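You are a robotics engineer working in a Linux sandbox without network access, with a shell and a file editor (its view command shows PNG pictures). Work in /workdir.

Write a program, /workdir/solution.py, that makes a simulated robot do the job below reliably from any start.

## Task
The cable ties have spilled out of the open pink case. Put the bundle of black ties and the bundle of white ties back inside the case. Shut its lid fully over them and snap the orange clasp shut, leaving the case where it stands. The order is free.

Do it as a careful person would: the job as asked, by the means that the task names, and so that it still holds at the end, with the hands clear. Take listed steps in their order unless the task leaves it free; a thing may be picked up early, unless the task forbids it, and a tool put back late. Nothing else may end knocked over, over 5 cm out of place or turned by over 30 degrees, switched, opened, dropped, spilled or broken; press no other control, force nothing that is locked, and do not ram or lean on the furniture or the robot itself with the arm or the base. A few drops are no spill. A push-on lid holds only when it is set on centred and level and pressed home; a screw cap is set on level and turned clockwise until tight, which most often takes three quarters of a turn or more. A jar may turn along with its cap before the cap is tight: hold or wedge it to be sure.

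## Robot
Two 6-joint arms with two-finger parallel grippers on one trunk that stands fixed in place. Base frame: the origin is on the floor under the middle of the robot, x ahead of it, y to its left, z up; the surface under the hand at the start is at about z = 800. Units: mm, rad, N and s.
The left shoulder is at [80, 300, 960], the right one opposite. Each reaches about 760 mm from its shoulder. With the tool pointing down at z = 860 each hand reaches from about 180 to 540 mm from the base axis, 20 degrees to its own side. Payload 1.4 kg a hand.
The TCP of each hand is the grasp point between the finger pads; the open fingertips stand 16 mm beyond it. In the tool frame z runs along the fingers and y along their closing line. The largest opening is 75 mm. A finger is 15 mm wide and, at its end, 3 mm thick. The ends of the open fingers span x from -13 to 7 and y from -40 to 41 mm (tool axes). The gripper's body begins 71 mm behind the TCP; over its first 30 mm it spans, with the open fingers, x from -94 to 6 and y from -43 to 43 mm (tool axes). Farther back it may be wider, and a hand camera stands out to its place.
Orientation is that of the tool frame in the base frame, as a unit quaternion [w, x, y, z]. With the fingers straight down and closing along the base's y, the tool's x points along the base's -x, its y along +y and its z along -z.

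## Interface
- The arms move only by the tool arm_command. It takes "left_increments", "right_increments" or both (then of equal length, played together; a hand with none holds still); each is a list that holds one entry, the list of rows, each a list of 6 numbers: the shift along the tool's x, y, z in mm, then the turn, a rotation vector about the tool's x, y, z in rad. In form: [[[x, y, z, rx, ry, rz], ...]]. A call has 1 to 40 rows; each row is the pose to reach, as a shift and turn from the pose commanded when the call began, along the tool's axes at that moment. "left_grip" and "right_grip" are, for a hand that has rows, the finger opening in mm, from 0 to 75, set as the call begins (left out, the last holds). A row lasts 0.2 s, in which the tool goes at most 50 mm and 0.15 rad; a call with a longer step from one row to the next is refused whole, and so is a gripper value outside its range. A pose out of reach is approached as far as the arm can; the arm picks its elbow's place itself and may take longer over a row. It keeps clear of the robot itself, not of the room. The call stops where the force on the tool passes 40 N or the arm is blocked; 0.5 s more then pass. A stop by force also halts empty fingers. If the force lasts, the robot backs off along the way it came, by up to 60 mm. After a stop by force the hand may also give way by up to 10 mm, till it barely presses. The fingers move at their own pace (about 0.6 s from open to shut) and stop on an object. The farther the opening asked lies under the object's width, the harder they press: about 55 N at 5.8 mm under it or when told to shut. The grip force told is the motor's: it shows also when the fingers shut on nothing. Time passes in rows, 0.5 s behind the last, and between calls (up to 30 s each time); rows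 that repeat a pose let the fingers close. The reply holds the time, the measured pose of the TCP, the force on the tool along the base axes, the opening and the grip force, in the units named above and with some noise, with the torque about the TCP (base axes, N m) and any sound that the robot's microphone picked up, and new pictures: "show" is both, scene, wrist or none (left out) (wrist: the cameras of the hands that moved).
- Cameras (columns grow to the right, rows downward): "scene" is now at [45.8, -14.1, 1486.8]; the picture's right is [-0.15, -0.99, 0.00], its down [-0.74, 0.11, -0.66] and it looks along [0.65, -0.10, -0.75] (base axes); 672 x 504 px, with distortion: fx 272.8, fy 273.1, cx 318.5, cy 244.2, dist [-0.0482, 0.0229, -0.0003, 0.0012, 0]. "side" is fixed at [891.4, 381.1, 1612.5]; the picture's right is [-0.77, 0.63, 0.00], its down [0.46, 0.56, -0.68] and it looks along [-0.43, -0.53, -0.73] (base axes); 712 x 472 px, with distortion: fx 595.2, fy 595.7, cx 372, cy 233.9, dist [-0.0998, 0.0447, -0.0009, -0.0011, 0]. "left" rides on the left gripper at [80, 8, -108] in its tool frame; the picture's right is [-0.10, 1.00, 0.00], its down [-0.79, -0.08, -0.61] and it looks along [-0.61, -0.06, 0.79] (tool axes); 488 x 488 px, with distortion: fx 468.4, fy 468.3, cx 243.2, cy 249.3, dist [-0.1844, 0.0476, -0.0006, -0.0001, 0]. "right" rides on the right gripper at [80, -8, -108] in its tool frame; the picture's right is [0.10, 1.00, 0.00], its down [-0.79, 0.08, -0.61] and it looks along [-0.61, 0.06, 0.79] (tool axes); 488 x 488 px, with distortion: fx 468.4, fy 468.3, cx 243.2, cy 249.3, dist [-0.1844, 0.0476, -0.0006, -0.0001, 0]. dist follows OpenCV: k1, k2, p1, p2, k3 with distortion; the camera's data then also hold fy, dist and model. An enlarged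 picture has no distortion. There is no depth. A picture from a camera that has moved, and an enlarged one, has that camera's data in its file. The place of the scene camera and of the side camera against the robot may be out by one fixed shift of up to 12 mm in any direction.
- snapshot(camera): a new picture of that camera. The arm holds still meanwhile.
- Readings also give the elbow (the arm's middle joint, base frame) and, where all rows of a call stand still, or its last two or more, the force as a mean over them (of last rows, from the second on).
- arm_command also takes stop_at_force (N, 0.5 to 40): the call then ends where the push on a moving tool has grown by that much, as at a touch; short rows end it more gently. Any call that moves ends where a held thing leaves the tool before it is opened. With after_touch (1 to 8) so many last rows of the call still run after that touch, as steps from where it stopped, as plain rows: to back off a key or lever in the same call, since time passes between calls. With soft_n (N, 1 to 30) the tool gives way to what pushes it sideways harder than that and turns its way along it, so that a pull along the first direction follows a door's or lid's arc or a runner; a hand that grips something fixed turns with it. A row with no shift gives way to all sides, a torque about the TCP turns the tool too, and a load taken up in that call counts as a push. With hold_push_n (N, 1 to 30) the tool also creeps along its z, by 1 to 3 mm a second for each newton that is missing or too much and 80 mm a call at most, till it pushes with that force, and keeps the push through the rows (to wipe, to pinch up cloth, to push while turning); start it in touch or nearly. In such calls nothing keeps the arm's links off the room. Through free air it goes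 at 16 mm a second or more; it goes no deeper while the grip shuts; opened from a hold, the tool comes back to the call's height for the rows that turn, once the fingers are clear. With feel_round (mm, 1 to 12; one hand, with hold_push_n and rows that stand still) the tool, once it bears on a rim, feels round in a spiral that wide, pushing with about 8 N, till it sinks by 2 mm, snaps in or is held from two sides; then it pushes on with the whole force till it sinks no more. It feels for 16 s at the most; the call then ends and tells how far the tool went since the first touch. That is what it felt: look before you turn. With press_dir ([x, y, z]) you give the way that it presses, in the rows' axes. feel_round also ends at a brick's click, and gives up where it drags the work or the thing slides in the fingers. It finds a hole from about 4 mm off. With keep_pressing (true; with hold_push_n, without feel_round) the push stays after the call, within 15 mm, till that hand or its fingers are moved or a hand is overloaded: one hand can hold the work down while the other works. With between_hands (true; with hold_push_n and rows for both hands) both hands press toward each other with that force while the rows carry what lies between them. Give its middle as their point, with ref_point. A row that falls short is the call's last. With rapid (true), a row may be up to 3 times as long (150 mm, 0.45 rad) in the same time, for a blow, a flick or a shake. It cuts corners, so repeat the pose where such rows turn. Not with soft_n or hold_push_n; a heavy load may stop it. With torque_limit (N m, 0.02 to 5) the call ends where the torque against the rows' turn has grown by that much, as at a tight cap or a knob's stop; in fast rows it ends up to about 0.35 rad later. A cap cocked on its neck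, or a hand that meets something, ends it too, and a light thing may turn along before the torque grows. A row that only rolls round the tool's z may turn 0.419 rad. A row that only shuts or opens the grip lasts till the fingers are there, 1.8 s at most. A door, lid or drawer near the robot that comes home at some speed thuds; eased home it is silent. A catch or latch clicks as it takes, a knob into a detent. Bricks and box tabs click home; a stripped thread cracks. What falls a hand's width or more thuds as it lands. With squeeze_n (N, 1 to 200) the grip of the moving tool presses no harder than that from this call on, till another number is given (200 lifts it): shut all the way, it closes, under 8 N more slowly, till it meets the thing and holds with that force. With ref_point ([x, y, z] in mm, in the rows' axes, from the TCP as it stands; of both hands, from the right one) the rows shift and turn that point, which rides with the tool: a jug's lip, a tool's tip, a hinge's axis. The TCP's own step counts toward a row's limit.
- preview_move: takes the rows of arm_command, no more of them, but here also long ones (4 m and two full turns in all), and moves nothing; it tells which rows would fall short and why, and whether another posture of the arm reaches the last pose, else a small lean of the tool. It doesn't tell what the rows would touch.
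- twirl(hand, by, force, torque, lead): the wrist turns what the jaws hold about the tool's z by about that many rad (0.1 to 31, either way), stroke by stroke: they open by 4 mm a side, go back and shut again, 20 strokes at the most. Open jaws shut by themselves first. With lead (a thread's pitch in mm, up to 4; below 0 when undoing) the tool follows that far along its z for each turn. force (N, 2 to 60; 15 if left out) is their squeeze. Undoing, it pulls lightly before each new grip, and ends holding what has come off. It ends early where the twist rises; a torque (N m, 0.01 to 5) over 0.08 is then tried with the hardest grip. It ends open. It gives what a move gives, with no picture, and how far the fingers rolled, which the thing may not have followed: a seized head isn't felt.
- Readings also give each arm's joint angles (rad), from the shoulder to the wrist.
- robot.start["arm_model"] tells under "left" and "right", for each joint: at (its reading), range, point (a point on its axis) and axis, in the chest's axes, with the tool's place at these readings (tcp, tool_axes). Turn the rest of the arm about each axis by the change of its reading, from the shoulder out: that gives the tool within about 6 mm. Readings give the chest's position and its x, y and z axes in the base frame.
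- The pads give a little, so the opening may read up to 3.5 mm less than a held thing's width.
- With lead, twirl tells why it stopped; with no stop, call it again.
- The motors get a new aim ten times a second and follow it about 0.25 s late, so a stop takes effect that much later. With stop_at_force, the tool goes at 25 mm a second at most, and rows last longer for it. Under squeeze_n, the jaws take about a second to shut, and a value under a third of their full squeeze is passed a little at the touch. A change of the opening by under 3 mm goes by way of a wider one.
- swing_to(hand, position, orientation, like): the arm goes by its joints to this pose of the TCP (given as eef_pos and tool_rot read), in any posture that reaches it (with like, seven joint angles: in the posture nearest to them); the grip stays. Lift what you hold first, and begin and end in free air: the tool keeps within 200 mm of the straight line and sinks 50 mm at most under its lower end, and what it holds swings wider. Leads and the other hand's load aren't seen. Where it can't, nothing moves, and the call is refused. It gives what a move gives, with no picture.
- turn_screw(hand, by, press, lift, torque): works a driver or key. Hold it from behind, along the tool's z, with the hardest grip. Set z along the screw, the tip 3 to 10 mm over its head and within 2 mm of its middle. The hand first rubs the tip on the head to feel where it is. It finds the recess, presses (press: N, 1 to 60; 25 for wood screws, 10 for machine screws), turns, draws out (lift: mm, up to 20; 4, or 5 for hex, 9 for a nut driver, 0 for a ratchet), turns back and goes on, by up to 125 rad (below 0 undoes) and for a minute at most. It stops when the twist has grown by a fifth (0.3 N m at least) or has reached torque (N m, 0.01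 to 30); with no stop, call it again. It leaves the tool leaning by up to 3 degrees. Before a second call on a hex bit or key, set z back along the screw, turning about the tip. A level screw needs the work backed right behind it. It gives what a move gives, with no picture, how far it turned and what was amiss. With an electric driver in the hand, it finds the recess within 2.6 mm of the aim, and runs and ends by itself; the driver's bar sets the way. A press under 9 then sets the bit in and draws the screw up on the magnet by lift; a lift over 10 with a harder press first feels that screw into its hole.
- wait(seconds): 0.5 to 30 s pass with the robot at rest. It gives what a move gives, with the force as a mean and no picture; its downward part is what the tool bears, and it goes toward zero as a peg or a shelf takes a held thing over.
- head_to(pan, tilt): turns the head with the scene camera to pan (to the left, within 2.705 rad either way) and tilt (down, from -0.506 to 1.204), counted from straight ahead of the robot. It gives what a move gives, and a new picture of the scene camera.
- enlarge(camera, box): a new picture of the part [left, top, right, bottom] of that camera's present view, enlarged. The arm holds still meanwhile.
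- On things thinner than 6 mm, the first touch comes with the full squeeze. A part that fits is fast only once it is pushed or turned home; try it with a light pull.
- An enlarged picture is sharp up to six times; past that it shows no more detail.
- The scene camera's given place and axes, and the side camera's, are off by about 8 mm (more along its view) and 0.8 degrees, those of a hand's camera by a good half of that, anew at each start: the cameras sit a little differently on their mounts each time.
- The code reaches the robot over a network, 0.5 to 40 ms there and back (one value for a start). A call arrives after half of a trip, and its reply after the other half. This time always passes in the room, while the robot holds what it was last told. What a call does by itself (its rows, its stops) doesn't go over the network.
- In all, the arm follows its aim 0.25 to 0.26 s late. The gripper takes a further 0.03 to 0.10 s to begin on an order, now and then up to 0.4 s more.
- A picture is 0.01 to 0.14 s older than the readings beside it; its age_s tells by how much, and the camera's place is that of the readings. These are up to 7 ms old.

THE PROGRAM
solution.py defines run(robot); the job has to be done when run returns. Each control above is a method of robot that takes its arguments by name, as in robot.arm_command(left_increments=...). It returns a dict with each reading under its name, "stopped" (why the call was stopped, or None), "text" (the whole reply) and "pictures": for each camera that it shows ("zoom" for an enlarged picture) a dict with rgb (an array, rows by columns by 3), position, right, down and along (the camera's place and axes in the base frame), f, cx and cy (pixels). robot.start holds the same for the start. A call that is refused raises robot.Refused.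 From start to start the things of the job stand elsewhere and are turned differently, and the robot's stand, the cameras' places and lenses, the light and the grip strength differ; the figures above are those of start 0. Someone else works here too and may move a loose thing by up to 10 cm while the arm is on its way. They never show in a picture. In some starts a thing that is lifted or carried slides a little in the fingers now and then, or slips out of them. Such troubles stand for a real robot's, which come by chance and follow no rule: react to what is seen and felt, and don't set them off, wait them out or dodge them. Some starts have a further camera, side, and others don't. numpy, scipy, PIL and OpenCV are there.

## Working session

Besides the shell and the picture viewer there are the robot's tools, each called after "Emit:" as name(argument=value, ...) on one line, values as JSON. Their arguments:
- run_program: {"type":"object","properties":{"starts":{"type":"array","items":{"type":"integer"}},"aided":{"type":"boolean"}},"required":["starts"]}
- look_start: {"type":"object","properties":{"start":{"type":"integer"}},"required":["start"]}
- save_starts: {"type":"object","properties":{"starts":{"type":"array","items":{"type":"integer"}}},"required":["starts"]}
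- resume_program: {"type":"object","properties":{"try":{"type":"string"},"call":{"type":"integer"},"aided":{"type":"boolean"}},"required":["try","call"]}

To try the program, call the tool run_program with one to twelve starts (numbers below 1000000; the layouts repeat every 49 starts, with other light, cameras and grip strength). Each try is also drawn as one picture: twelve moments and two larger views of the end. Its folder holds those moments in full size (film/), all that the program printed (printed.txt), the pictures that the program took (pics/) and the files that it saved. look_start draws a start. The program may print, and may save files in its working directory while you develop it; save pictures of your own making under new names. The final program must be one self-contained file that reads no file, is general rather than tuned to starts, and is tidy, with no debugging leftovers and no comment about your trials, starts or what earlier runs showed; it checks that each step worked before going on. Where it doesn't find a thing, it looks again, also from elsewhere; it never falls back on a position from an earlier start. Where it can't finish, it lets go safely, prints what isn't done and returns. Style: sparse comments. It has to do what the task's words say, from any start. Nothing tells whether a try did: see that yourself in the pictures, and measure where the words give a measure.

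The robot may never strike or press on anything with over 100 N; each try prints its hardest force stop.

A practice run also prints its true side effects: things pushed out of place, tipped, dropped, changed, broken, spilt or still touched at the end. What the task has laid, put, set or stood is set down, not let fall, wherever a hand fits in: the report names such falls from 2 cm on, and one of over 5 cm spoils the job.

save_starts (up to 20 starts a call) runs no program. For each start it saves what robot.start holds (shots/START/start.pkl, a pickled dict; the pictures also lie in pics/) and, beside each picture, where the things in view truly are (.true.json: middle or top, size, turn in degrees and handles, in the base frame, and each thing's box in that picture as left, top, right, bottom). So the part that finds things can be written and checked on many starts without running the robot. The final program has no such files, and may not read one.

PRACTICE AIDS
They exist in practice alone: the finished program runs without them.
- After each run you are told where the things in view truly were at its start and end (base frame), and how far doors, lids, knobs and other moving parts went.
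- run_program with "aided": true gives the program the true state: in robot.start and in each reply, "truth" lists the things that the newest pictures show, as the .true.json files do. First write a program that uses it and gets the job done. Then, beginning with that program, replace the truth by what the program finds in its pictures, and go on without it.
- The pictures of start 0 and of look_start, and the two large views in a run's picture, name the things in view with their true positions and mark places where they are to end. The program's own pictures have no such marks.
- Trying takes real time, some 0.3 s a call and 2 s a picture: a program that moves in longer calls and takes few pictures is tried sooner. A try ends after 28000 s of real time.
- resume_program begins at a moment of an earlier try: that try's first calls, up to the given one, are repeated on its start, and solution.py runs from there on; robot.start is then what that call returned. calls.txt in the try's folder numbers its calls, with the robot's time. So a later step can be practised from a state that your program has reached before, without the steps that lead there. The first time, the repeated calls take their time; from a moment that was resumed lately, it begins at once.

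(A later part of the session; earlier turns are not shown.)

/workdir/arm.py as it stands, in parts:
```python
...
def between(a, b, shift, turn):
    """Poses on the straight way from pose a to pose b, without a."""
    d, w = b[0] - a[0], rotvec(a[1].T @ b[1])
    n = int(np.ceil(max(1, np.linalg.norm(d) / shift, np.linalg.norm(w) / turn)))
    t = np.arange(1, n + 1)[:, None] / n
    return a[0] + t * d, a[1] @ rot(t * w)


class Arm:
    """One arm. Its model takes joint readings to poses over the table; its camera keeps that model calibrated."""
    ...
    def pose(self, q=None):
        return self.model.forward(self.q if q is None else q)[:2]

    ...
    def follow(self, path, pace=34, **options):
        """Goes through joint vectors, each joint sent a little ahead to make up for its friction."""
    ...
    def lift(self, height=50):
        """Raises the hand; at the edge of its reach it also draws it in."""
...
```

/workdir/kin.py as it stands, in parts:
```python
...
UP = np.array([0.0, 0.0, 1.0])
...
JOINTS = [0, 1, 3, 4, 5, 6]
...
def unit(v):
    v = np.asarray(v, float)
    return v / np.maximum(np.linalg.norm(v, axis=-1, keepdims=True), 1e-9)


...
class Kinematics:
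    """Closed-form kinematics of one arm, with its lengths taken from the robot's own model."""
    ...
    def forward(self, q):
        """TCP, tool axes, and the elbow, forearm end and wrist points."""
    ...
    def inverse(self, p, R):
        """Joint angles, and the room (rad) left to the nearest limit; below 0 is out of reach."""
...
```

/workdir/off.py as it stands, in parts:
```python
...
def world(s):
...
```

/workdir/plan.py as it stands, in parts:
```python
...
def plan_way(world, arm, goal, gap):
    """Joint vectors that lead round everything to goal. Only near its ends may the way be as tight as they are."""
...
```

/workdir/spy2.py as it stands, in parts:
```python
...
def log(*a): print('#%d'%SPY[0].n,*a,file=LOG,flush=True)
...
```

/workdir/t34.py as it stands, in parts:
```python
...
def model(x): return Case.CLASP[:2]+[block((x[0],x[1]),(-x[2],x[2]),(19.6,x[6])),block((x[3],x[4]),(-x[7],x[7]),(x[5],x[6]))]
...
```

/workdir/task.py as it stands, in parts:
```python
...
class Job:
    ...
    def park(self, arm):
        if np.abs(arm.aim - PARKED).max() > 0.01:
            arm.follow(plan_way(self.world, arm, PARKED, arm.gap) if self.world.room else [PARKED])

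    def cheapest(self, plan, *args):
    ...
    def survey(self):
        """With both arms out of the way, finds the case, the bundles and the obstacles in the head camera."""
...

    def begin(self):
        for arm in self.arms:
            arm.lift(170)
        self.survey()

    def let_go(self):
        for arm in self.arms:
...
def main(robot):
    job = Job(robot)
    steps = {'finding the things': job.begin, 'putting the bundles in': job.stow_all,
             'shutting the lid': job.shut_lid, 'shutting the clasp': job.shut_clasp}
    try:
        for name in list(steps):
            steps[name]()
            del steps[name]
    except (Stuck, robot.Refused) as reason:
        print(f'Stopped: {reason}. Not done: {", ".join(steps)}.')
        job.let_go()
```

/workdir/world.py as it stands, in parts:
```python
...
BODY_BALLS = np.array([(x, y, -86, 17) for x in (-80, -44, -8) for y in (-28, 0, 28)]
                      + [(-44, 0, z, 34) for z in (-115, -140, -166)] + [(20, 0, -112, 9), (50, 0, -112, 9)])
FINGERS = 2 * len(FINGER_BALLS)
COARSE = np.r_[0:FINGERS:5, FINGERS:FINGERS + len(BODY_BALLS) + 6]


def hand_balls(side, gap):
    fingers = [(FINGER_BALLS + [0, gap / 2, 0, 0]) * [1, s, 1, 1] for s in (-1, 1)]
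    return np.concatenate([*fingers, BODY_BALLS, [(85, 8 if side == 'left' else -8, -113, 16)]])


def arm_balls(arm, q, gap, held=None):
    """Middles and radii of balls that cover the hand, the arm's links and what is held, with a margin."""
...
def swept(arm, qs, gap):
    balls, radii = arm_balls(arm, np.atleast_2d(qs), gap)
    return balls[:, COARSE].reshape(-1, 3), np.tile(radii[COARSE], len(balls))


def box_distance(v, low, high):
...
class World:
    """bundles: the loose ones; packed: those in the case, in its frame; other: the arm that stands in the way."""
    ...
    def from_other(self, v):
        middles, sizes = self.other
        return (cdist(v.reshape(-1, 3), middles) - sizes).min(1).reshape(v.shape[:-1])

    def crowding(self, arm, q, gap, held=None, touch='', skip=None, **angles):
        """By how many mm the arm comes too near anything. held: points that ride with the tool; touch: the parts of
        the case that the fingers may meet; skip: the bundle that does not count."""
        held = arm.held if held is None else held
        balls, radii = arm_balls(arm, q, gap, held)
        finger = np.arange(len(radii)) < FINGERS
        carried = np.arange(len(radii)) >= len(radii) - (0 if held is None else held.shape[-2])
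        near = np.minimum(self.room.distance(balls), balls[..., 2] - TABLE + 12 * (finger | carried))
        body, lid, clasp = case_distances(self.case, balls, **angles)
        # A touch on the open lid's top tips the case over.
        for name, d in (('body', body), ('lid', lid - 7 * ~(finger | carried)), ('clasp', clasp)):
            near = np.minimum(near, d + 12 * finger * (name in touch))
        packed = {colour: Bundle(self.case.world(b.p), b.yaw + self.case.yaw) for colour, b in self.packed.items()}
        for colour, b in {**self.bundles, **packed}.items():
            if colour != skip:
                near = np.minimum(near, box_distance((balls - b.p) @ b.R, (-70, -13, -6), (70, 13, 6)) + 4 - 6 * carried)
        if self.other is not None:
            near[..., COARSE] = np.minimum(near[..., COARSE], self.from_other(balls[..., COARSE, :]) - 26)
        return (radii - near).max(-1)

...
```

View /workdir/runs/037_start11/film.png

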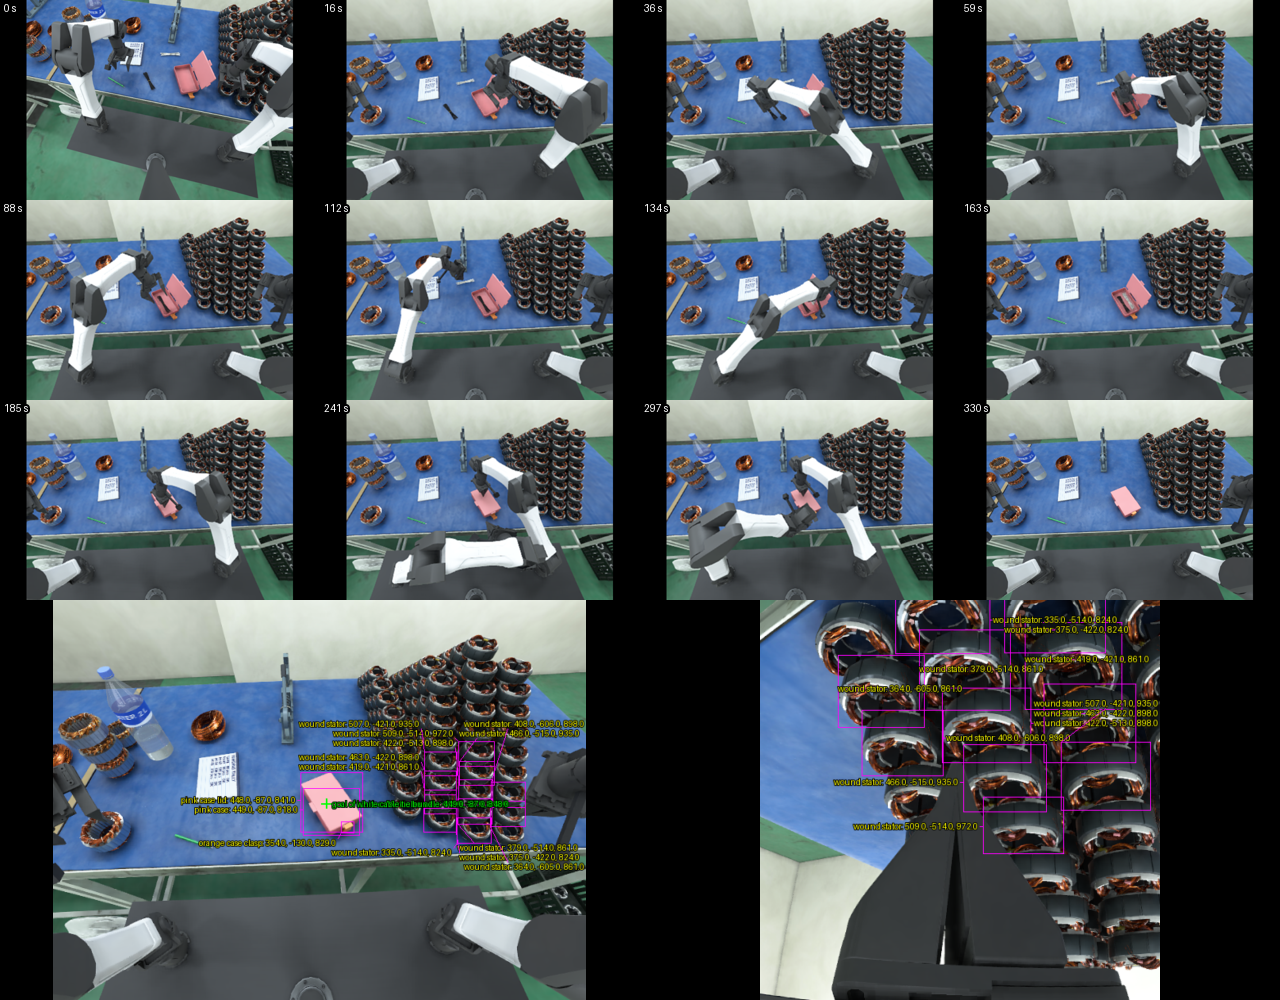

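```bash
cd /workdir; cat off.py; cat > t59.py <<'E'
from off import *
import glob
PARKED = np.array([-0.6, -0.3, 1.7, 1.3, np.pi / 2, 0])
for s in sorted(int(d.split('/')[1]) for d in glob.glob('shots/*')):
    st=pickle.load(open(f'shots/{s}/start.pkl','rb'))
    class Rb: start=st
    out=[]
    for side in('right','left'):
        a=Arm(Rb,side); p,R=a.pose(); inward=unit((a.model.base-p)*[1,1,0])
        rooms=[a.model.inverse(*between((p,R),(p+170*(UP+d*inward),R),36,0.11))[1] for d in(0,.2,.5,1)]
        out.append('%s %s %s'%(p.round(),a.q.round(2),np.round([r.min() for r in rooms],2)))
    if s<52: print(s,out[0]); 
print(a.model.low,a.model.high)
E
python3 t59.py
```

```text
import t15,t17,pickle,os,time,sys
from plan import *
from t17 import LT,truth,Fake
from arm import Arm
np.set_printoptions(suppress=True,precision=2,linewidth=200)
def first(s): 
    c=[t['centre'] for f in __import__('glob').glob(f'shots/{s}/pics/*.true.json') for t in __import__('json').load(open(f))['things'] if t['name']=='wound stator']
    c=np.array(c); y=c[:,1].max(); row=c[c[:,1]>y-20]; k=row[:,2].argmin()
    pen=LT[s].get('green pen')
    y=min((-329,-379,-429),key=lambda v:abs(v-y))
    x=(row[:,0]-(row[:,2]-824)*44/37).min()
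    return x,(-329 if s in(15,31) else y)
def world(s):
    st=pickle.load(open(f'shots/{s}/start.pkl','rb')); arms=[Arm(Fake(st),h) for h in('right','left')]
    case,B=truth(s); f=f'v/room{s}.pkl'
    if not os.path.exists(f):
        ref=Room(t17.setup(13)[1]); room=Room(t15.setup(s,LT[s])[1]); x,y=first(s)
        H=ref.height.copy(); H[:,65:]=0
        H=np.roll(H,(round((x-420)/7),round((y+329)/7)),(0,1)); H[:,100:]=0
        k=65+round((y+329)/7); H[:,k:]=room.height[:,k:]; room.height=H
        room.build(7*cv2.distanceTransform((H>12).astype(np.uint8),cv2.DIST_L2,5)); room.field=room.field.astype(np.float32)
        pickle.dump(room,open(f,'wb'))
    w=World(pickle.load(open(f,'rb')),case); w.bundles=B
    return w,arms
ALL=[s for s in LT if s<49 or s==67]
if __name__=='__main__':
    for s in eval(sys.argv[1]):
        w,arms=world(s); out='%2d'%s
        for colour in w.bundles:
            t=time.time()
            res=[(*plan_stow(w,a,colour),a) for a in arms]; x,c,a=min(res,key=lambda r:r[1])
            l,e,m,ax=picking(w,a,colour,x[None,:5]); l2,e2=laying(w,a,colour,m,ax,x[None,5:])
            out+=' | %s %s cost %4.0f/%4.0f lack %3.0f %3.0f s %3.0f t %5.2f l %5.2f k %5.2f h %2.0f r %5.2f'%(colour[0],a.side[0],res[0][1],res[1][1],l[0],l2[0],*x[:4],x[7],x[10])
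        print(out,'%.1fs'%(time.time()-t),flush=True)Traceback (most recent call last):
  File "/workdir/t59.py", line 10, in <module>
    rooms=[a.model.inverse(*between((p,R),(p+170*(UP+d*inward),R),36,0.11))[1] for d in(0,.2,.5,1)]
                            ^^^^^^^
NameError: name 'between' is not defined
```

```bash
cd /workdir; sed -i 's/^import glob/import glob\nfrom arm import between/' t59.py; python3 t59.py
```

```text
0 [ 397. -299.  885.] [ 0.    0.47  1.63  1.04  1.56 -0.  ] [-0.28 -0.19 -0.14 -0.15]
1 [ 399. -302.  885.] [-0.    0.47  1.63  1.04  1.58 -0.  ] [-0.28 -0.19 -0.13 -0.14]
2 [ 395. -302.  885.] [-0.    0.47  1.63  1.05  1.58 -0.  ] [-0.29 -0.2  -0.14 -0.15]
3 [ 308. -303.  884.] [-0.    0.14  2.06  0.93  1.58 -0.  ] [-0.13 -0.12 -0.15 -0.27]
4 [ 398. -300.  884.] [ 0.    0.47  1.63  1.04  1.58 -0.  ] [-0.28 -0.19 -0.13 -0.14]
5 [ 398. -298.  884.] [ 0.    0.47  1.63  1.04  1.56 -0.  ] [-0.28 -0.19 -0.14 -0.15]
6 [ 484. -197.  877.] [0.22 0.9  0.95 1.29 1.57 0.21] [-0.71 -0.5  -0.27 -0.11]
7 [ 305. -300.  884.] [-0.    0.14  2.07  0.94  1.56 -0.01] [-0.13 -0.13 -0.15 -0.27]
8 [ 398. -303.  884.] [-0.    0.47  1.63  1.04  1.58 -0.  ] [-0.28 -0.19 -0.13 -0.14]
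9 [ 399. -301.  885.] [-0.    0.47  1.63  1.04  1.56 -0.  ] [-0.28 -0.19 -0.13 -0.14]
10 [ 399. -303.  884.] [-0.    0.47  1.63  1.04  1.58 -0.  ] [-0.27 -0.19 -0.13 -0.14]
11 [ 397. -300.  885.] [ 0.    0.47  1.63  1.04  1.58 -0.  ] [-0.28 -0.2  -0.14 -0.15]
12 [ 307. -300.  884.] [ 0.    0.14  2.06  0.93  1.57 -0.  ] [-0.13 -0.12 -0.15 -0.27]
13 [ 399. -303.  884.] [-0.    0.47  1.63  1.04  1.58 -0.  ] [-0.27 -0.19 -0.13 -0.14]
14 [ 307. -302.  884.] [-0.    0.14  2.06  0.93  1.58 -0.  ] [-0.13 -0.12 -0.15 -0.26]
15 [ 307. -299.  885.] [ 0.    0.14  2.06  0.93  1.57 -0.  ] [-0.13 -0.12 -0.15 -0.27]
16 [ 306. -298.  885.] [ 0.    0.14  2.06  0.94  1.57 -0.  ] [-0.13 -0.13 -0.15 -0.27]
17 [ 397. -300.  884.] [-0.    0.47  1.63  1.04  1.56 -0.  ] [-0.28 -0.19 -0.14 -0.15]
19 [ 398. -302.  884.] [-0.    0.47  1.63  1.04  1.57 -0.  ] [-0.28 -0.19 -0.13 -0.14]
20 [ 399. -300.  885.] [-0.    0.47  1.63  1.04  1.56 -0.  ] [-0.27 -0.19 -0.13 -0.14]
21 [ 309. -303.  885.] [-0.    0.14  2.06  0.93  1.58 -0.  ] [-0.13 -0.12 -0.15 -0.26]
22 [ 306. -300.  884.] [-0.    0.14  2.07  0.93  1.56 -0.  ] [-0.13 -0.13 -0.15 -0.27]
23 [ 305. -300.  884.] [-0.    0.14  2.07  0.94  1.56 -0.  ] [-0.13 -0.13 -0.15 -0.27]
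24 [ 398. -300.  885.] [ 0.    0.47  1.63  1.04  1.58 -0.  ] [-0.28 -0.19 -0.14 -0.15]
25 [ 396. -303.  885.] [-0.    0.47  1.63  1.05  1.58 -0.  ] [-0.28 -0.2  -0.14 -0.15]
26 [ 400. -300.  885.] [ 0.    0.47  1.62  1.04  1.58 -0.  ] [-0.27 -0.19 -0.13 -0.14]
27 [ 398. -298.  884.] [ 0.    0.47  1.63  1.04  1.57 -0.  ] [-0.28 -0.19 -0.13 -0.14]
28 [ 303. -299.  885.] [ 0.    0.14  2.07  0.95  1.56 -0.  ] [-0.14 -0.14 -0.16 -0.28]
29 [ 306. -298.  884.] [ 0.    0.14  2.06  0.93  1.56 -0.  ] [-0.13 -0.13 -0.15 -0.27]
30 [ 399. -299.  886.] [-0.    0.46  1.63  1.04  1.56 -0.01] [-0.28 -0.19 -0.14 -0.15]
31 [ 307. -298.  885.] [ 0.    0.14  2.06  0.93  1.56 -0.  ] [-0.13 -0.12 -0.15 -0.27]
32 [ 398. -299.  885.] [ 0.    0.47  1.63  1.04  1.56 -0.  ] [-0.28 -0.19 -0.14 -0.15]
33 [ 398. -301.  885.] [-0.    0.47  1.63  1.04  1.56 -0.  ] [-0.28 -0.19 -0.14 -0.15]
34 [ 308. -302.  885.] [-0.    0.14  2.06  0.93  1.58 -0.  ] [-0.13 -0.12 -0.15 -0.26]
35 [ 396. -303.  884.] [-0.    0.47  1.63  1.05  1.58 -0.  ] [-0.28 -0.2  -0.14 -0.15]
36 [ 304. -301.  884.] [ 0.    0.14  2.07  0.94  1.58 -0.  ] [-0.14 -0.14 -0.16 -0.28]
37 [ 398. -303.  884.] [-0.    0.47  1.63  1.04  1.58 -0.  ] [-0.28 -0.19 -0.13 -0.14]
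38 [ 399. -298.  885.] [ 0.    0.47  1.63  1.04  1.56 -0.  ] [-0.27 -0.19 -0.13 -0.14]
39 [ 397. -303.  884.] [-0.    0.47  1.63  1.04  1.58 -0.  ] [-0.28 -0.19 -0.14 -0.15]
40 [ 308. -300.  884.] [-0.    0.14  2.06  0.93  1.57 -0.  ] [-0.13 -0.12 -0.15 -0.26]
41 [ 399. -300.  884.] [ 0.    0.47  1.63  1.04  1.58 -0.01] [-0.27 -0.19 -0.13 -0.14]
42 [ 397. -302.  885.] [-0.    0.47  1.63  1.05  1.57 -0.01] [-0.28 -0.2  -0.14 -0.15]
43 [ 397. -303.  884.] [-0.    0.47  1.63  1.05  1.58 -0.  ] [-0.28 -0.2  -0.14 -0.15]
44 [ 306. -300.  884.] [-0.    0.14  2.07  0.93  1.56 -0.  ] [-0.13 -0.12 -0.15 -0.27]
45 [ 394. -301.  885.] [-0.    0.47  1.63  1.06  1.56 -0.  ] [-0.29 -0.21 -0.15 -0.16]
46 [ 395. -303.  885.] [-0.    0.47  1.63  1.06  1.58 -0.  ] [-0.29 -0.21 -0.15 -0.16]
47 [ 394. -300.  885.] [-0.    0.47  1.63  1.06  1.56 -0.  ] [-0.29 -0.21 -0.15 -0.16]
48 [ 395. -300.  884.] [ 0.    0.47  1.63  1.05  1.58 -0.  ] [-0.29 -0.2  -0.14 -0.15]
49 [ 398. -299.  885.] [ 0.    0.47  1.63  1.04  1.56 -0.  ] [-0.28 -0.2  -0.14 -0.15]
50 [ 399. -300.  884.] [ 0.    0.47  1.63  1.04  1.58 -0.  ] [-0.28 -0.19 -0.13 -0.14]
51 [ 394. -301.  884.] [-0.    0.47  1.63  1.05  1.57 -0.  ] [-0.29 -0.2  -0.15 -0.16]
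[-2.58 -1.54  0.03 -1.54  0.03 -2.06] [3.02 2.06 3.05 1.54 3.11 2.06]
```

```bash
cd /workdir; cat > t60.py <<'E'
import pickle,glob,numpy as np
from world import *
np.set_printoptions(suppress=True,linewidth=200,precision=2)
class A: pass
out=[]
for d in sorted(glob.glob('runs/03[1-7]_start*')):
    try: L=pickle.load(open(d+'/log.pkl','rb'))
    except Exception: continue
    K={s:Kinematics(L[0][2],s) for s in('left','right')}
    for i,(name,kw,o) in enumerate(L):
        if name!='arm_command': continue
        q={s:np.array(o[s+'_joint angles'])[JOINTS] for s in K}
        if min(abs(q[s][0]+0.6) for s in K)<0.1: continue
        hit=any('reach' in k and 'other arm' in str(v) for k,v in o.items())
        out.append((d[5:],i,hit,'left' if 'left_increments' in kw else 'right',q,{s:o[s+'_finger_gap'] for s in K},K))
pickle.dump(out,open('v/self.pkl','wb'))
def parts(K,s,q,gap):
    p,R,J=K.forward(q); az=K.sign*q[0]; sh=K.base+K.shoulder*np.array([np.cos(az),np.sin(az),0])
    h=hand_balls(s,gap); t=np.linspace(0,1,12)[:,None]
    w=lambda b:(p+b[:,:3]@R.T,b[:,3])
    return dict(up=(sh+t*(J[0]-sh),np.zeros(12)),fore=(J[0]+t*(J[1]-J[0]),np.zeros(12)),link=(J[1]+t*(J[2]-J[1]),np.zeros(12)),fing=w(h[:FINGERS]),body=w(h[FINGERS:-3]),cam=w(h[-3:]))
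rows=[]
for d,i,hit,side,q,gap,K in out:
    P={s:parts(K[s],s,q[s],gap[s]) for s in K}; other='right' if side=='left' else 'left'
    D={(a,b):(cdist(P[side][a][0],P[other][b][0])-P[side][a][1][:,None]-P[other][b][1]).min() for a in P[side] for b in P[other]}
    rows.append((d,i,hit,D))
free={k:min(r[3][k] for r in rows if not r[2]) for k in rows[0][3]}
print({k:round(v) for k,v in free.items()})
for d,i,hit,D in rows:
    if hit: print(d,i,[(k,round(D[k]),round(free[k])) for k in sorted(D,key=lambda k:D[k]-50*sum(x in('up','fore','link') for x in k))[:4]])
E
python3 t60.py
```

```text
{('up', 'up'): 345, ('up', 'fore'): 186, ('up', 'link'): 185, ('up', 'fing'): 181, ('up', 'body'): 151, ('up', 'cam'): 133, ('fore', 'up'): 160, ('fore', 'fore'): 133, ('fore', 'link'): 133, ('fore', 'fing'): 131, ('fore', 'body'): 103, ('fore', 'cam'): 102, ('link', 'up'): 147, ('link', 'fore'): 134, ('link', 'link'): 134, ('link', 'fing'): 105, ('link', 'body'): 90, ('link', 'cam'): 91, ('fing', 'up'): 75, ('fing', 'fore'): 80, ('fing', 'link'): 77, ('fing', 'fing'): 46, ('fing', 'body'): 30, ('fing', 'cam'): 32, ('body', 'up'): 57, ('body', 'fore'): 79, ('body', 'link'): 83, ('body', 'fing'): 50, ('body', 'body'): 37, ('body', 'cam'): 38, ('cam', 'up'): 139, ('cam', 'fore'): 108, ('cam', 'link'): 78, ('cam', 'fing'): 36, ('cam', 'body'): 31, ('cam', 'cam'): 44}
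033_start22 94 [(('fing', 'body'), 47, 30), (('link', 'up'), 158, 147), (('link', 'fore'), 159, 134), (('fing', 'fing'), 74, 46)]
033_start22 95 [(('link', 'up'), 150, 147), (('link', 'fore'), 157, 134), (('body', 'up'), 116, 57), (('fore', 'up'), 170, 160)]
033_start48 145 [(('fing', 'link'), 100, 77), (('fing', 'body'), 52, 30), (('link', 'fore'), 154, 134), (('fing', 'fore'), 110, 80)]
033_start48 156 [(('fing', 'body'), 45, 30), (('fing', 'fing'), 57, 46), (('link', 'fore'), 157, 134), (('fing', 'link'), 110, 77)]
037_start10 102 [(('body', 'link'), 87, 83), (('link', 'fore'), 139, 134), (('body', 'fore'), 96, 79), (('link', 'link'), 149, 134)]
037_start11 91 [(('link', 'up'), 154, 147), (('link', 'fore'), 154, 134), (('fore', 'up'), 154, 160), (('fore', 'fore'), 154, 133)]
037_start11 92 [(('link', 'up'), 146, 147), (('fore', 'up'), 153, 160), (('link', 'fore'), 154, 134), (('fore', 'fore'), 155, 133)]
037_start11 93 [(('link', 'up'), 150, 147), (('link', 'fore'), 157, 134), (('body', 'up'), 113, 57), (('fore', 'up'), 166, 160)]
037_start11 94 [(('body', 'up'), 66, 57), (('link', 'up'), 133, 147), (('fing', 'up'), 94, 75), (('fore', 'up'), 148, 160)]
037_start11 96 [(('link', 'up'), 133, 147), (('body', 'up'), 84, 57), (('fing', 'up'), 92, 75), (('fore', 'up'), 147, 160)]
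037_start11 97 [(('link', 'up'), 137, 147), (('body', 'up'), 90, 57), (('fing', 'up'), 97, 75), (('fore', 'up'), 157, 160)]
037_start11 101 [(('body', 'up'), 97, 57), (('link', 'up'), 148, 147), (('link', 'fore'), 158, 134), (('body', 'fore'), 110, 79)]
037_start11 103 [(('link', 'up'), 142, 147), (('fore', 'up'), 142, 160), (('fore', 'fore'), 147, 133), (('link', 'fore'), 147, 134)]
037_start11 104 [(('link', 'up'), 158, 147), (('link', 'fore'), 161, 134), (('body', 'up'), 121, 57), (('fing', 'cam'), 72, 32)]
037_start11 105 [(('link', 'up'), 156, 147), (('link', 'fore'), 159, 134), (('body', 'up'), 119, 57), (('fing', 'cam'), 70, 32)]
037_start11 118 [(('body', 'up'), 99, 57), (('body', 'fore'), 100, 79), (('link', 'fore'), 155, 134), (('body', 'cam'), 64, 38)]
037_start11 119 [(('body', 'up'), 100, 57), (('body', 'fore'), 100, 79), (('link', 'fore'), 155, 134), (('body', 'cam'), 64, 38)]
037_start14 116 [(('link', 'fore'), 159, 134), (('link', 'up'), 166, 147), (('fing', 'body'), 70, 30), (('fore', 'fore'), 171, 133)]
037_start14 117 [(('link', 'fore'), 159, 134), (('link', 'up'), 166, 147), (('fing', 'body'), 70, 30), (('fore', 'fore'), 171, 133)]
037_start14 118 [(('link', 'fore'), 159, 134), (('link', 'up'), 165, 147), (('fing', 'body'), 70, 30), (('fore', 'fore'), 170, 133)]
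037_start14 119 [(('link', 'fore'), 158, 134), (('link', 'up'), 164, 147), (('fore', 'fore'), 169, 133), (('fore', 'up'), 174, 160)]
037_start14 120 [(('link', 'fore'), 158, 134), (('link', 'up'), 164, 147), (('fore', 'fore'), 169, 133), (('fore', 'up'), 174, 160)]
037_start14 121 [(('link', 'fore'), 157, 134), (('link', 'up'), 164, 147), (('fing', 'body'), 67, 30), (('fore', 'fore'), 169, 133)]
037_start2 107 [(('link', 'fore'), 145, 134), (('fing', 'body'), 47, 30), (('fing', 'cam'), 59, 32), (('link', 'up'), 160, 147)]
037_start2 108 [(('link', 'fore'), 145, 134), (('fing', 'body'), 47, 30), (('fing', 'cam'), 59, 32), (('link', 'up'), 160, 147)]
037_start3 99 [(('fore', 'link'), 131, 133), (('fore', 'fore'), 132, 133), (('link', 'link'), 133, 134), (('link', 'fore'), 134, 134)]
```

```bash
cd /workdir; cat > t61.py <<'E'
import pickle,numpy as np
from world import *
np.set_printoptions(suppress=True,linewidth=200,precision=0)
out=pickle.load(open('v/self.pkl','rb'))
def pts(K,q):
    p,R,J=K.forward(q); az=K.sign*q[0]; sh=K.base+K.shoulder*np.array([np.cos(az),np.sin(az),0])
    t=np.linspace(0,1,15)[:,None]; seg=lambda a,b:a+t*(b-a)
    return dict(up=seg(sh,J[0]),fore=seg(J[0],J[1]),link=seg(J[1],J[2]),hand=seg(J[2],p+R@[-44,0,-71]),fing=seg(p+R@[-44,0,-71],p),cam=(p+R@[80,0,-108])[None])
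rows=[]
for d,i,hit,side,q,gap,K in out:
    P={s:pts(K[s],q[s]) for s in K}; other='right' if side=='left' else 'left'
    rows.append((d,i,hit,np.array([[cdist(P[side][a],P[other][b]).min() for b in P[other]] for a in P[side]]),side))
names=list(P[side]); print(names, K['left'].wrist,K['left'].link,K['left'].upper,K['left'].fore)
F=np.array([r[3] for r in rows if not r[2]]); print(len(F)); print(F.min(0)); print(np.percentile(F,3,axis=0))
for d,i,hit,D,side in rows:
    if hit and (d[4:],i) in (('start14',116),('start14',119),('start22',94),('start48',145),('start2',107),('start10',102),('start11',91),('start11',104),('start11',118),('start3',99)): print(d,i,side); print(D)
E
python3 t61.py
```

```text
['up', 'fore', 'link', 'hand', 'fing', 'cam'] [ -44.    0. -166.] 74.05421425515715 264.0358498386157 252.237209784758
628
[[345. 186. 185. 186. 213. 149.]
 [160. 133. 133. 150. 151. 112.]
 [147. 134. 134. 135. 135. 101.]
 [118. 128. 127. 130. 133.  84.]
 [118. 130. 120.  93.  89.  62.]
 [155. 124.  92.  81.  67.  73.]]
[[362. 246. 239. 241. 265. 182.]
 [221. 178. 181. 175. 175. 141.]
 [201. 159. 168. 155. 151. 121.]
 [201. 157. 147. 139. 137. 105.]
 [220. 164. 143. 115. 111.  87.]
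 [262. 167. 143. 115.  92. 124.]]
033_start22 94 left
[[411. 411. 499. 518. 555. 467.]
 [175. 175. 294. 303. 338. 294.]
 [158. 159. 270. 270. 289. 264.]
 [158. 159. 214. 205. 208. 200.]
 [201. 182. 175. 145. 137. 132.]
 [248. 195. 211. 211. 236. 156.]]
033_start48 145 right
[[436. 419. 439. 456. 476. 590.]
 [199. 171. 227. 257. 316. 388.]
 [185. 154. 215. 225. 267. 350.]
 [185. 153. 163. 162. 181. 283.]
 [235. 163. 148. 136. 141. 260.]
 [307. 211. 212. 220. 259. 355.]]
037_start10 102 left
[[376. 376. 440. 480. 544. 518.]
 [235. 169. 190. 228. 300. 281.]
 [235. 139. 149. 174. 240. 208.]
 [242. 136. 133. 134. 174. 116.]
 [288. 145. 129. 122. 123.  78.]
 [373. 190. 163. 161. 178. 203.]]
037_start11 91 left
[[402. 401. 459. 483. 520. 470.]
 [154. 154. 293. 311. 354. 259.]
 [154. 154. 293. 297. 320. 220.]
 [159. 164. 241. 237. 236. 155.]
 [203. 191. 205. 190. 185. 148.]
 [246. 213. 248. 252. 284. 236.]]
037_start11 104 left
[[424. 423. 478. 502. 533. 486.]
 [175. 175. 306. 326. 371. 280.]
 [158. 161. 299. 303. 331. 231.]
 [158. 161. 243. 241. 245. 154.]
 [181. 173. 194. 181. 176. 124.]
 [236. 198. 231. 236. 269. 221.]]
037_start11 118 left
[[427. 424. 470. 494. 528. 484.]
 [196. 186. 267. 279. 320. 245.]
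 [168. 155. 239. 240. 267. 179.]
 [160. 151. 234. 232. 227. 126.]
 [163. 162. 233. 207. 170. 106.]
 [266. 209. 186. 167. 163. 135.]]
037_start14 116 left
[[415. 414. 470. 494. 541. 526.]
 [176. 171. 270. 286. 335. 284.]
 [166. 160. 258. 260. 290. 232.]
 [166. 160. 215. 211. 216. 173.]
 [210. 187. 192. 166. 163. 168.]
 [273. 213. 215. 215. 242. 252.]]
037_start14 119 left
[[413. 412. 468. 492. 540. 524.]
 [174. 169. 269. 286. 334. 283.]
 [164. 158. 257. 259. 290. 231.]
 [165. 159. 215. 210. 216. 172.]
 [209. 186. 191. 165. 162. 166.]
 [271. 211. 214. 214. 241. 250.]]
037_start2 107 left
[[385. 388. 496. 523. 568. 476.]
 [168. 161. 259. 288. 344. 286.]
 [160. 145. 230. 244. 289. 249.]
 [162. 145. 186. 186. 206. 175.]
 [227. 172. 158. 147. 149. 102.]
 [267. 190. 200. 211. 253. 159.]]
037_start3 99 right
[[391. 260. 260. 282. 308. 413.]
 [368. 132. 132. 144. 201. 215.]
 [385. 134. 133. 141. 177. 169.]
 [410. 165. 148. 148. 170. 128.]
 [441. 224. 186. 174. 149. 127.]
 [427. 230. 170. 119. 116. 178.]]
```

```bash
cd /workdir; python3 - <<'E'
s=open('world.py').read()
s=s.replace('''COARSE = np.r_[0:FINGERS:5, FINGERS:FINGERS + len(BODY_BALLS) + 6]
''','''COARSE = np.r_[0:FINGERS:5, FINGERS:FINGERS + len(BODY_BALLS) + 6]
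# The robot itself keeps its arms this much farther apart at the links and the elbow.
BULK = np.r_[np.zeros(len(COARSE) - 5), 8, 8, 8, 8, 40]
''')
s=s.replace('''    balls, radii = arm_balls(arm, np.atleast_2d(qs), gap)
    return balls[:, COARSE].reshape(-1, 3), np.tile(radii[COARSE], len(balls))
''','''    balls, radii = arm_balls(arm, np.atleast_2d(qs), gap)
    upper = arm.model.base + np.array([[0.4], [0.7]]) * (balls[:, -1:] - arm.model.base)
    return np.hstack([balls[:, COARSE], upper]).reshape(-1, 3), np.tile([*radii[COARSE] + BULK, 65, 70], len(balls))
''')
s=s.replace("self.from_other(balls[..., COARSE, :]) - 26)","self.from_other(balls[..., COARSE, :]) - BULK - 26)")
open('world.py','w').write(s)
t=open('task.py').read()
t=t.replace('''        if np.abs(arm.aim - PARKED).max() > 0.01:
            arm.follow(plan_way(self.world, arm, PARKED, arm.gap) if self.world.room else [PARKED])
''','''        """While the room is not known yet, the hand rises before it swings aside."""
        if np.abs(arm.aim - PARKED).max() > 0.01:
            arm.follow(plan_way(self.world, arm, PARKED, arm.gap) if self.world.room else [np.r_[arm.aim[0], PARKED[1:]], PARKED])
''')
t=t.replace('''    def begin(self):
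        for arm in self.arms:
            arm.lift(170)
        self.survey()

''','')
t=t.replace("'finding the things': job.begin","'finding the things': job.survey")
open('task.py','w').write(t)
E
cat > t62.py <<'E'
from off import *
PARKED = np.array([-0.6, -0.3, 1.7, 1.3, np.pi / 2, 0])
for s in (0,3,6,67,13,15,7):
    w,arms=world(s)
    for a in arms:
        via=np.r_[a.q[0],PARKED[1:]]
        qs=np.r_[np.linspace(a.q,via,8),np.linspace(via,PARKED,4)]
        print(s,a.side,a.pose()[0].round(),w.crowding(a,qs,75).round(),'| direct',w.crowding(a,np.linspace(a.q,PARKED,8),75).round())
E
cat > t63.py <<'E'
import pickle,numpy as np
from world import *
out=pickle.load(open('v/self.pkl','rb'))
class A: held=None
v={0:[],1:[]}
for d,i,hit,side,q,gap,K in out:
    arms={}
    for s in K: arms[s]=A(); arms[s].model=K[s]; arms[s].side=s
    other='right' if side=='left' else 'left'
    w=World(None,None); w.other=swept(arms[other],q[other],gap[other])
    b,r=arm_balls(arms[side],q[side],gap[side])
    v[int(hit)].append((r[COARSE]-(w.from_other(b[COARSE])-BULK-26)).max())
print(np.round(v[1])); print(np.round(np.sort(v[0])[-60:]))
E
python3 t62.py; python3 t63.py
```

```text
0 right [ 397. -299.  885.] [  22.   18.    7.  -12.  -38.  -68.  -97. -125. -125. -123. -118. -119.] | direct [  22.   36.   18.   -7.  -31.  -61.  -94. -119.]
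0 left [393. 303. 890.] [ -86. -114. -140. -167. -192. -217. -241. -263. -263. -272. -272. -272.] | direct [ -86. -118. -149. -178. -203. -224. -247. -272.]
3 right [ 308. -303.  884.] [  28.   18.   12.   -4.  -20.  -47.  -75. -103. -103. -102. -100. -103.] | direct [  28.   27.   13.   -4.  -18.  -44.  -73. -103.]
3 left [398. 299. 885.] [ -49.  -76. -107. -139. -171. -194. -199. -205. -205. -178. -158. -151.] | direct [ -49.  -83. -108. -134. -126. -126. -136. -151.]
6 right [ 484. -197.  877.] [ -21.  -21.  -31.  -36.  -57.  -72.  -88. -103. -103.  -99.  -96.  -96.] | direct [-21.  20.  18.  17. -17. -49. -85. -96.]
6 left [399. 300. 886.] [ -82. -115. -141. -164. -187. -209. -230. -251. -251. -258. -253. -249.] | direct [ -82. -115. -147. -177. -197. -213. -231. -249.]
67 right [ 398. -297.  884.] [  23.    6.  -19.  -46.  -73. -100. -129. -148. -148. -126.  -90.  -51.] | direct [ 23.  10. -17. -34. -58. -90. -72. -51.]
67 left [398. 300. 885.] [ -60.  -93. -126. -158. -189. -217. -245. -270. -270. -272. -272. -272.] | direct [ -60.  -96. -136. -175. -203. -229. -252. -272.]
13 right [ 399. -303.  884.] [  60.   44.   23.   -1.  -31.  -61.  -90. -117. -117. -108. -111. -108.] | direct [  60.   43.   28.    1.  -27.  -56.  -81. -108.]
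13 left [398. 302. 885.] [ -58.  -92. -124. -153. -181. -208. -233. -256. -256. -259. -260. -255.] | direct [ -58.  -92. -123. -155. -186. -214. -233. -255.]
15 right [ 307. -299.  885.] [  29.   11.  -10.  -29.  -45.  -65.  -90. -118. -118. -108. -111. -108.] | direct [  29.    7.   -1.  -10.  -29.  -55.  -80. -108.]
15 left [398. 299. 885.] [ -79. -109. -138. -162. -185. -208. -229. -249. -249. -249. -250. -253.] | direct [ -79. -107. -128. -154. -184. -207. -230. -253.]
7 right [ 305. -300.  884.] [  31.   12.  -10.  -28.  -45.  -64.  -90. -117. -117. -108. -111. -108.] | direct [  31.    8.   -1.  -10.  -28.  -54.  -79. -108.]
7 left [398. 301. 885.] [ -64.  -94. -124. -153. -181. -206. -229. -251. -251. -253. -253. -253.] | direct [ -64.  -95. -125. -153. -182. -208. -230. -253.]
[  6.  10. -18. -15.  -3.  16.  15.  12.  29.  13.   8.  12.  23.   6.
   8.  14.  14.   3.   3.   3.   5.   5.   5.   9.   9.   4.]
[-10. -10. -10. -10. -10.  -9.  -9.  -9.  -9.  -9.  -9.  -9.  -8.  -8.
  -8.  -8.  -8.  -8.  -8.  -8.  -8.  -8.  -8.  -7.  -7.  -7.  -7.  -7.
  -7.  -7.  -6.  -6.  -6.  -6.  -6.  -6.  -5.  -5.  -5.  -5.  -5.  -4.
  -4.  -3.  -3.  -3.  -1.  -1.  -1.   1.   1.   2.   3.   4.   4.   6.
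   7.  15.  22.  39.]
```

```bash
cd /workdir; python3 build.py kin vision arm world plan task spy2 exp10; mkdir -p old/c10; cp kin.py vision.py arm.py world.py plan.py task.py old/c10/
```

```text
(no output)
```

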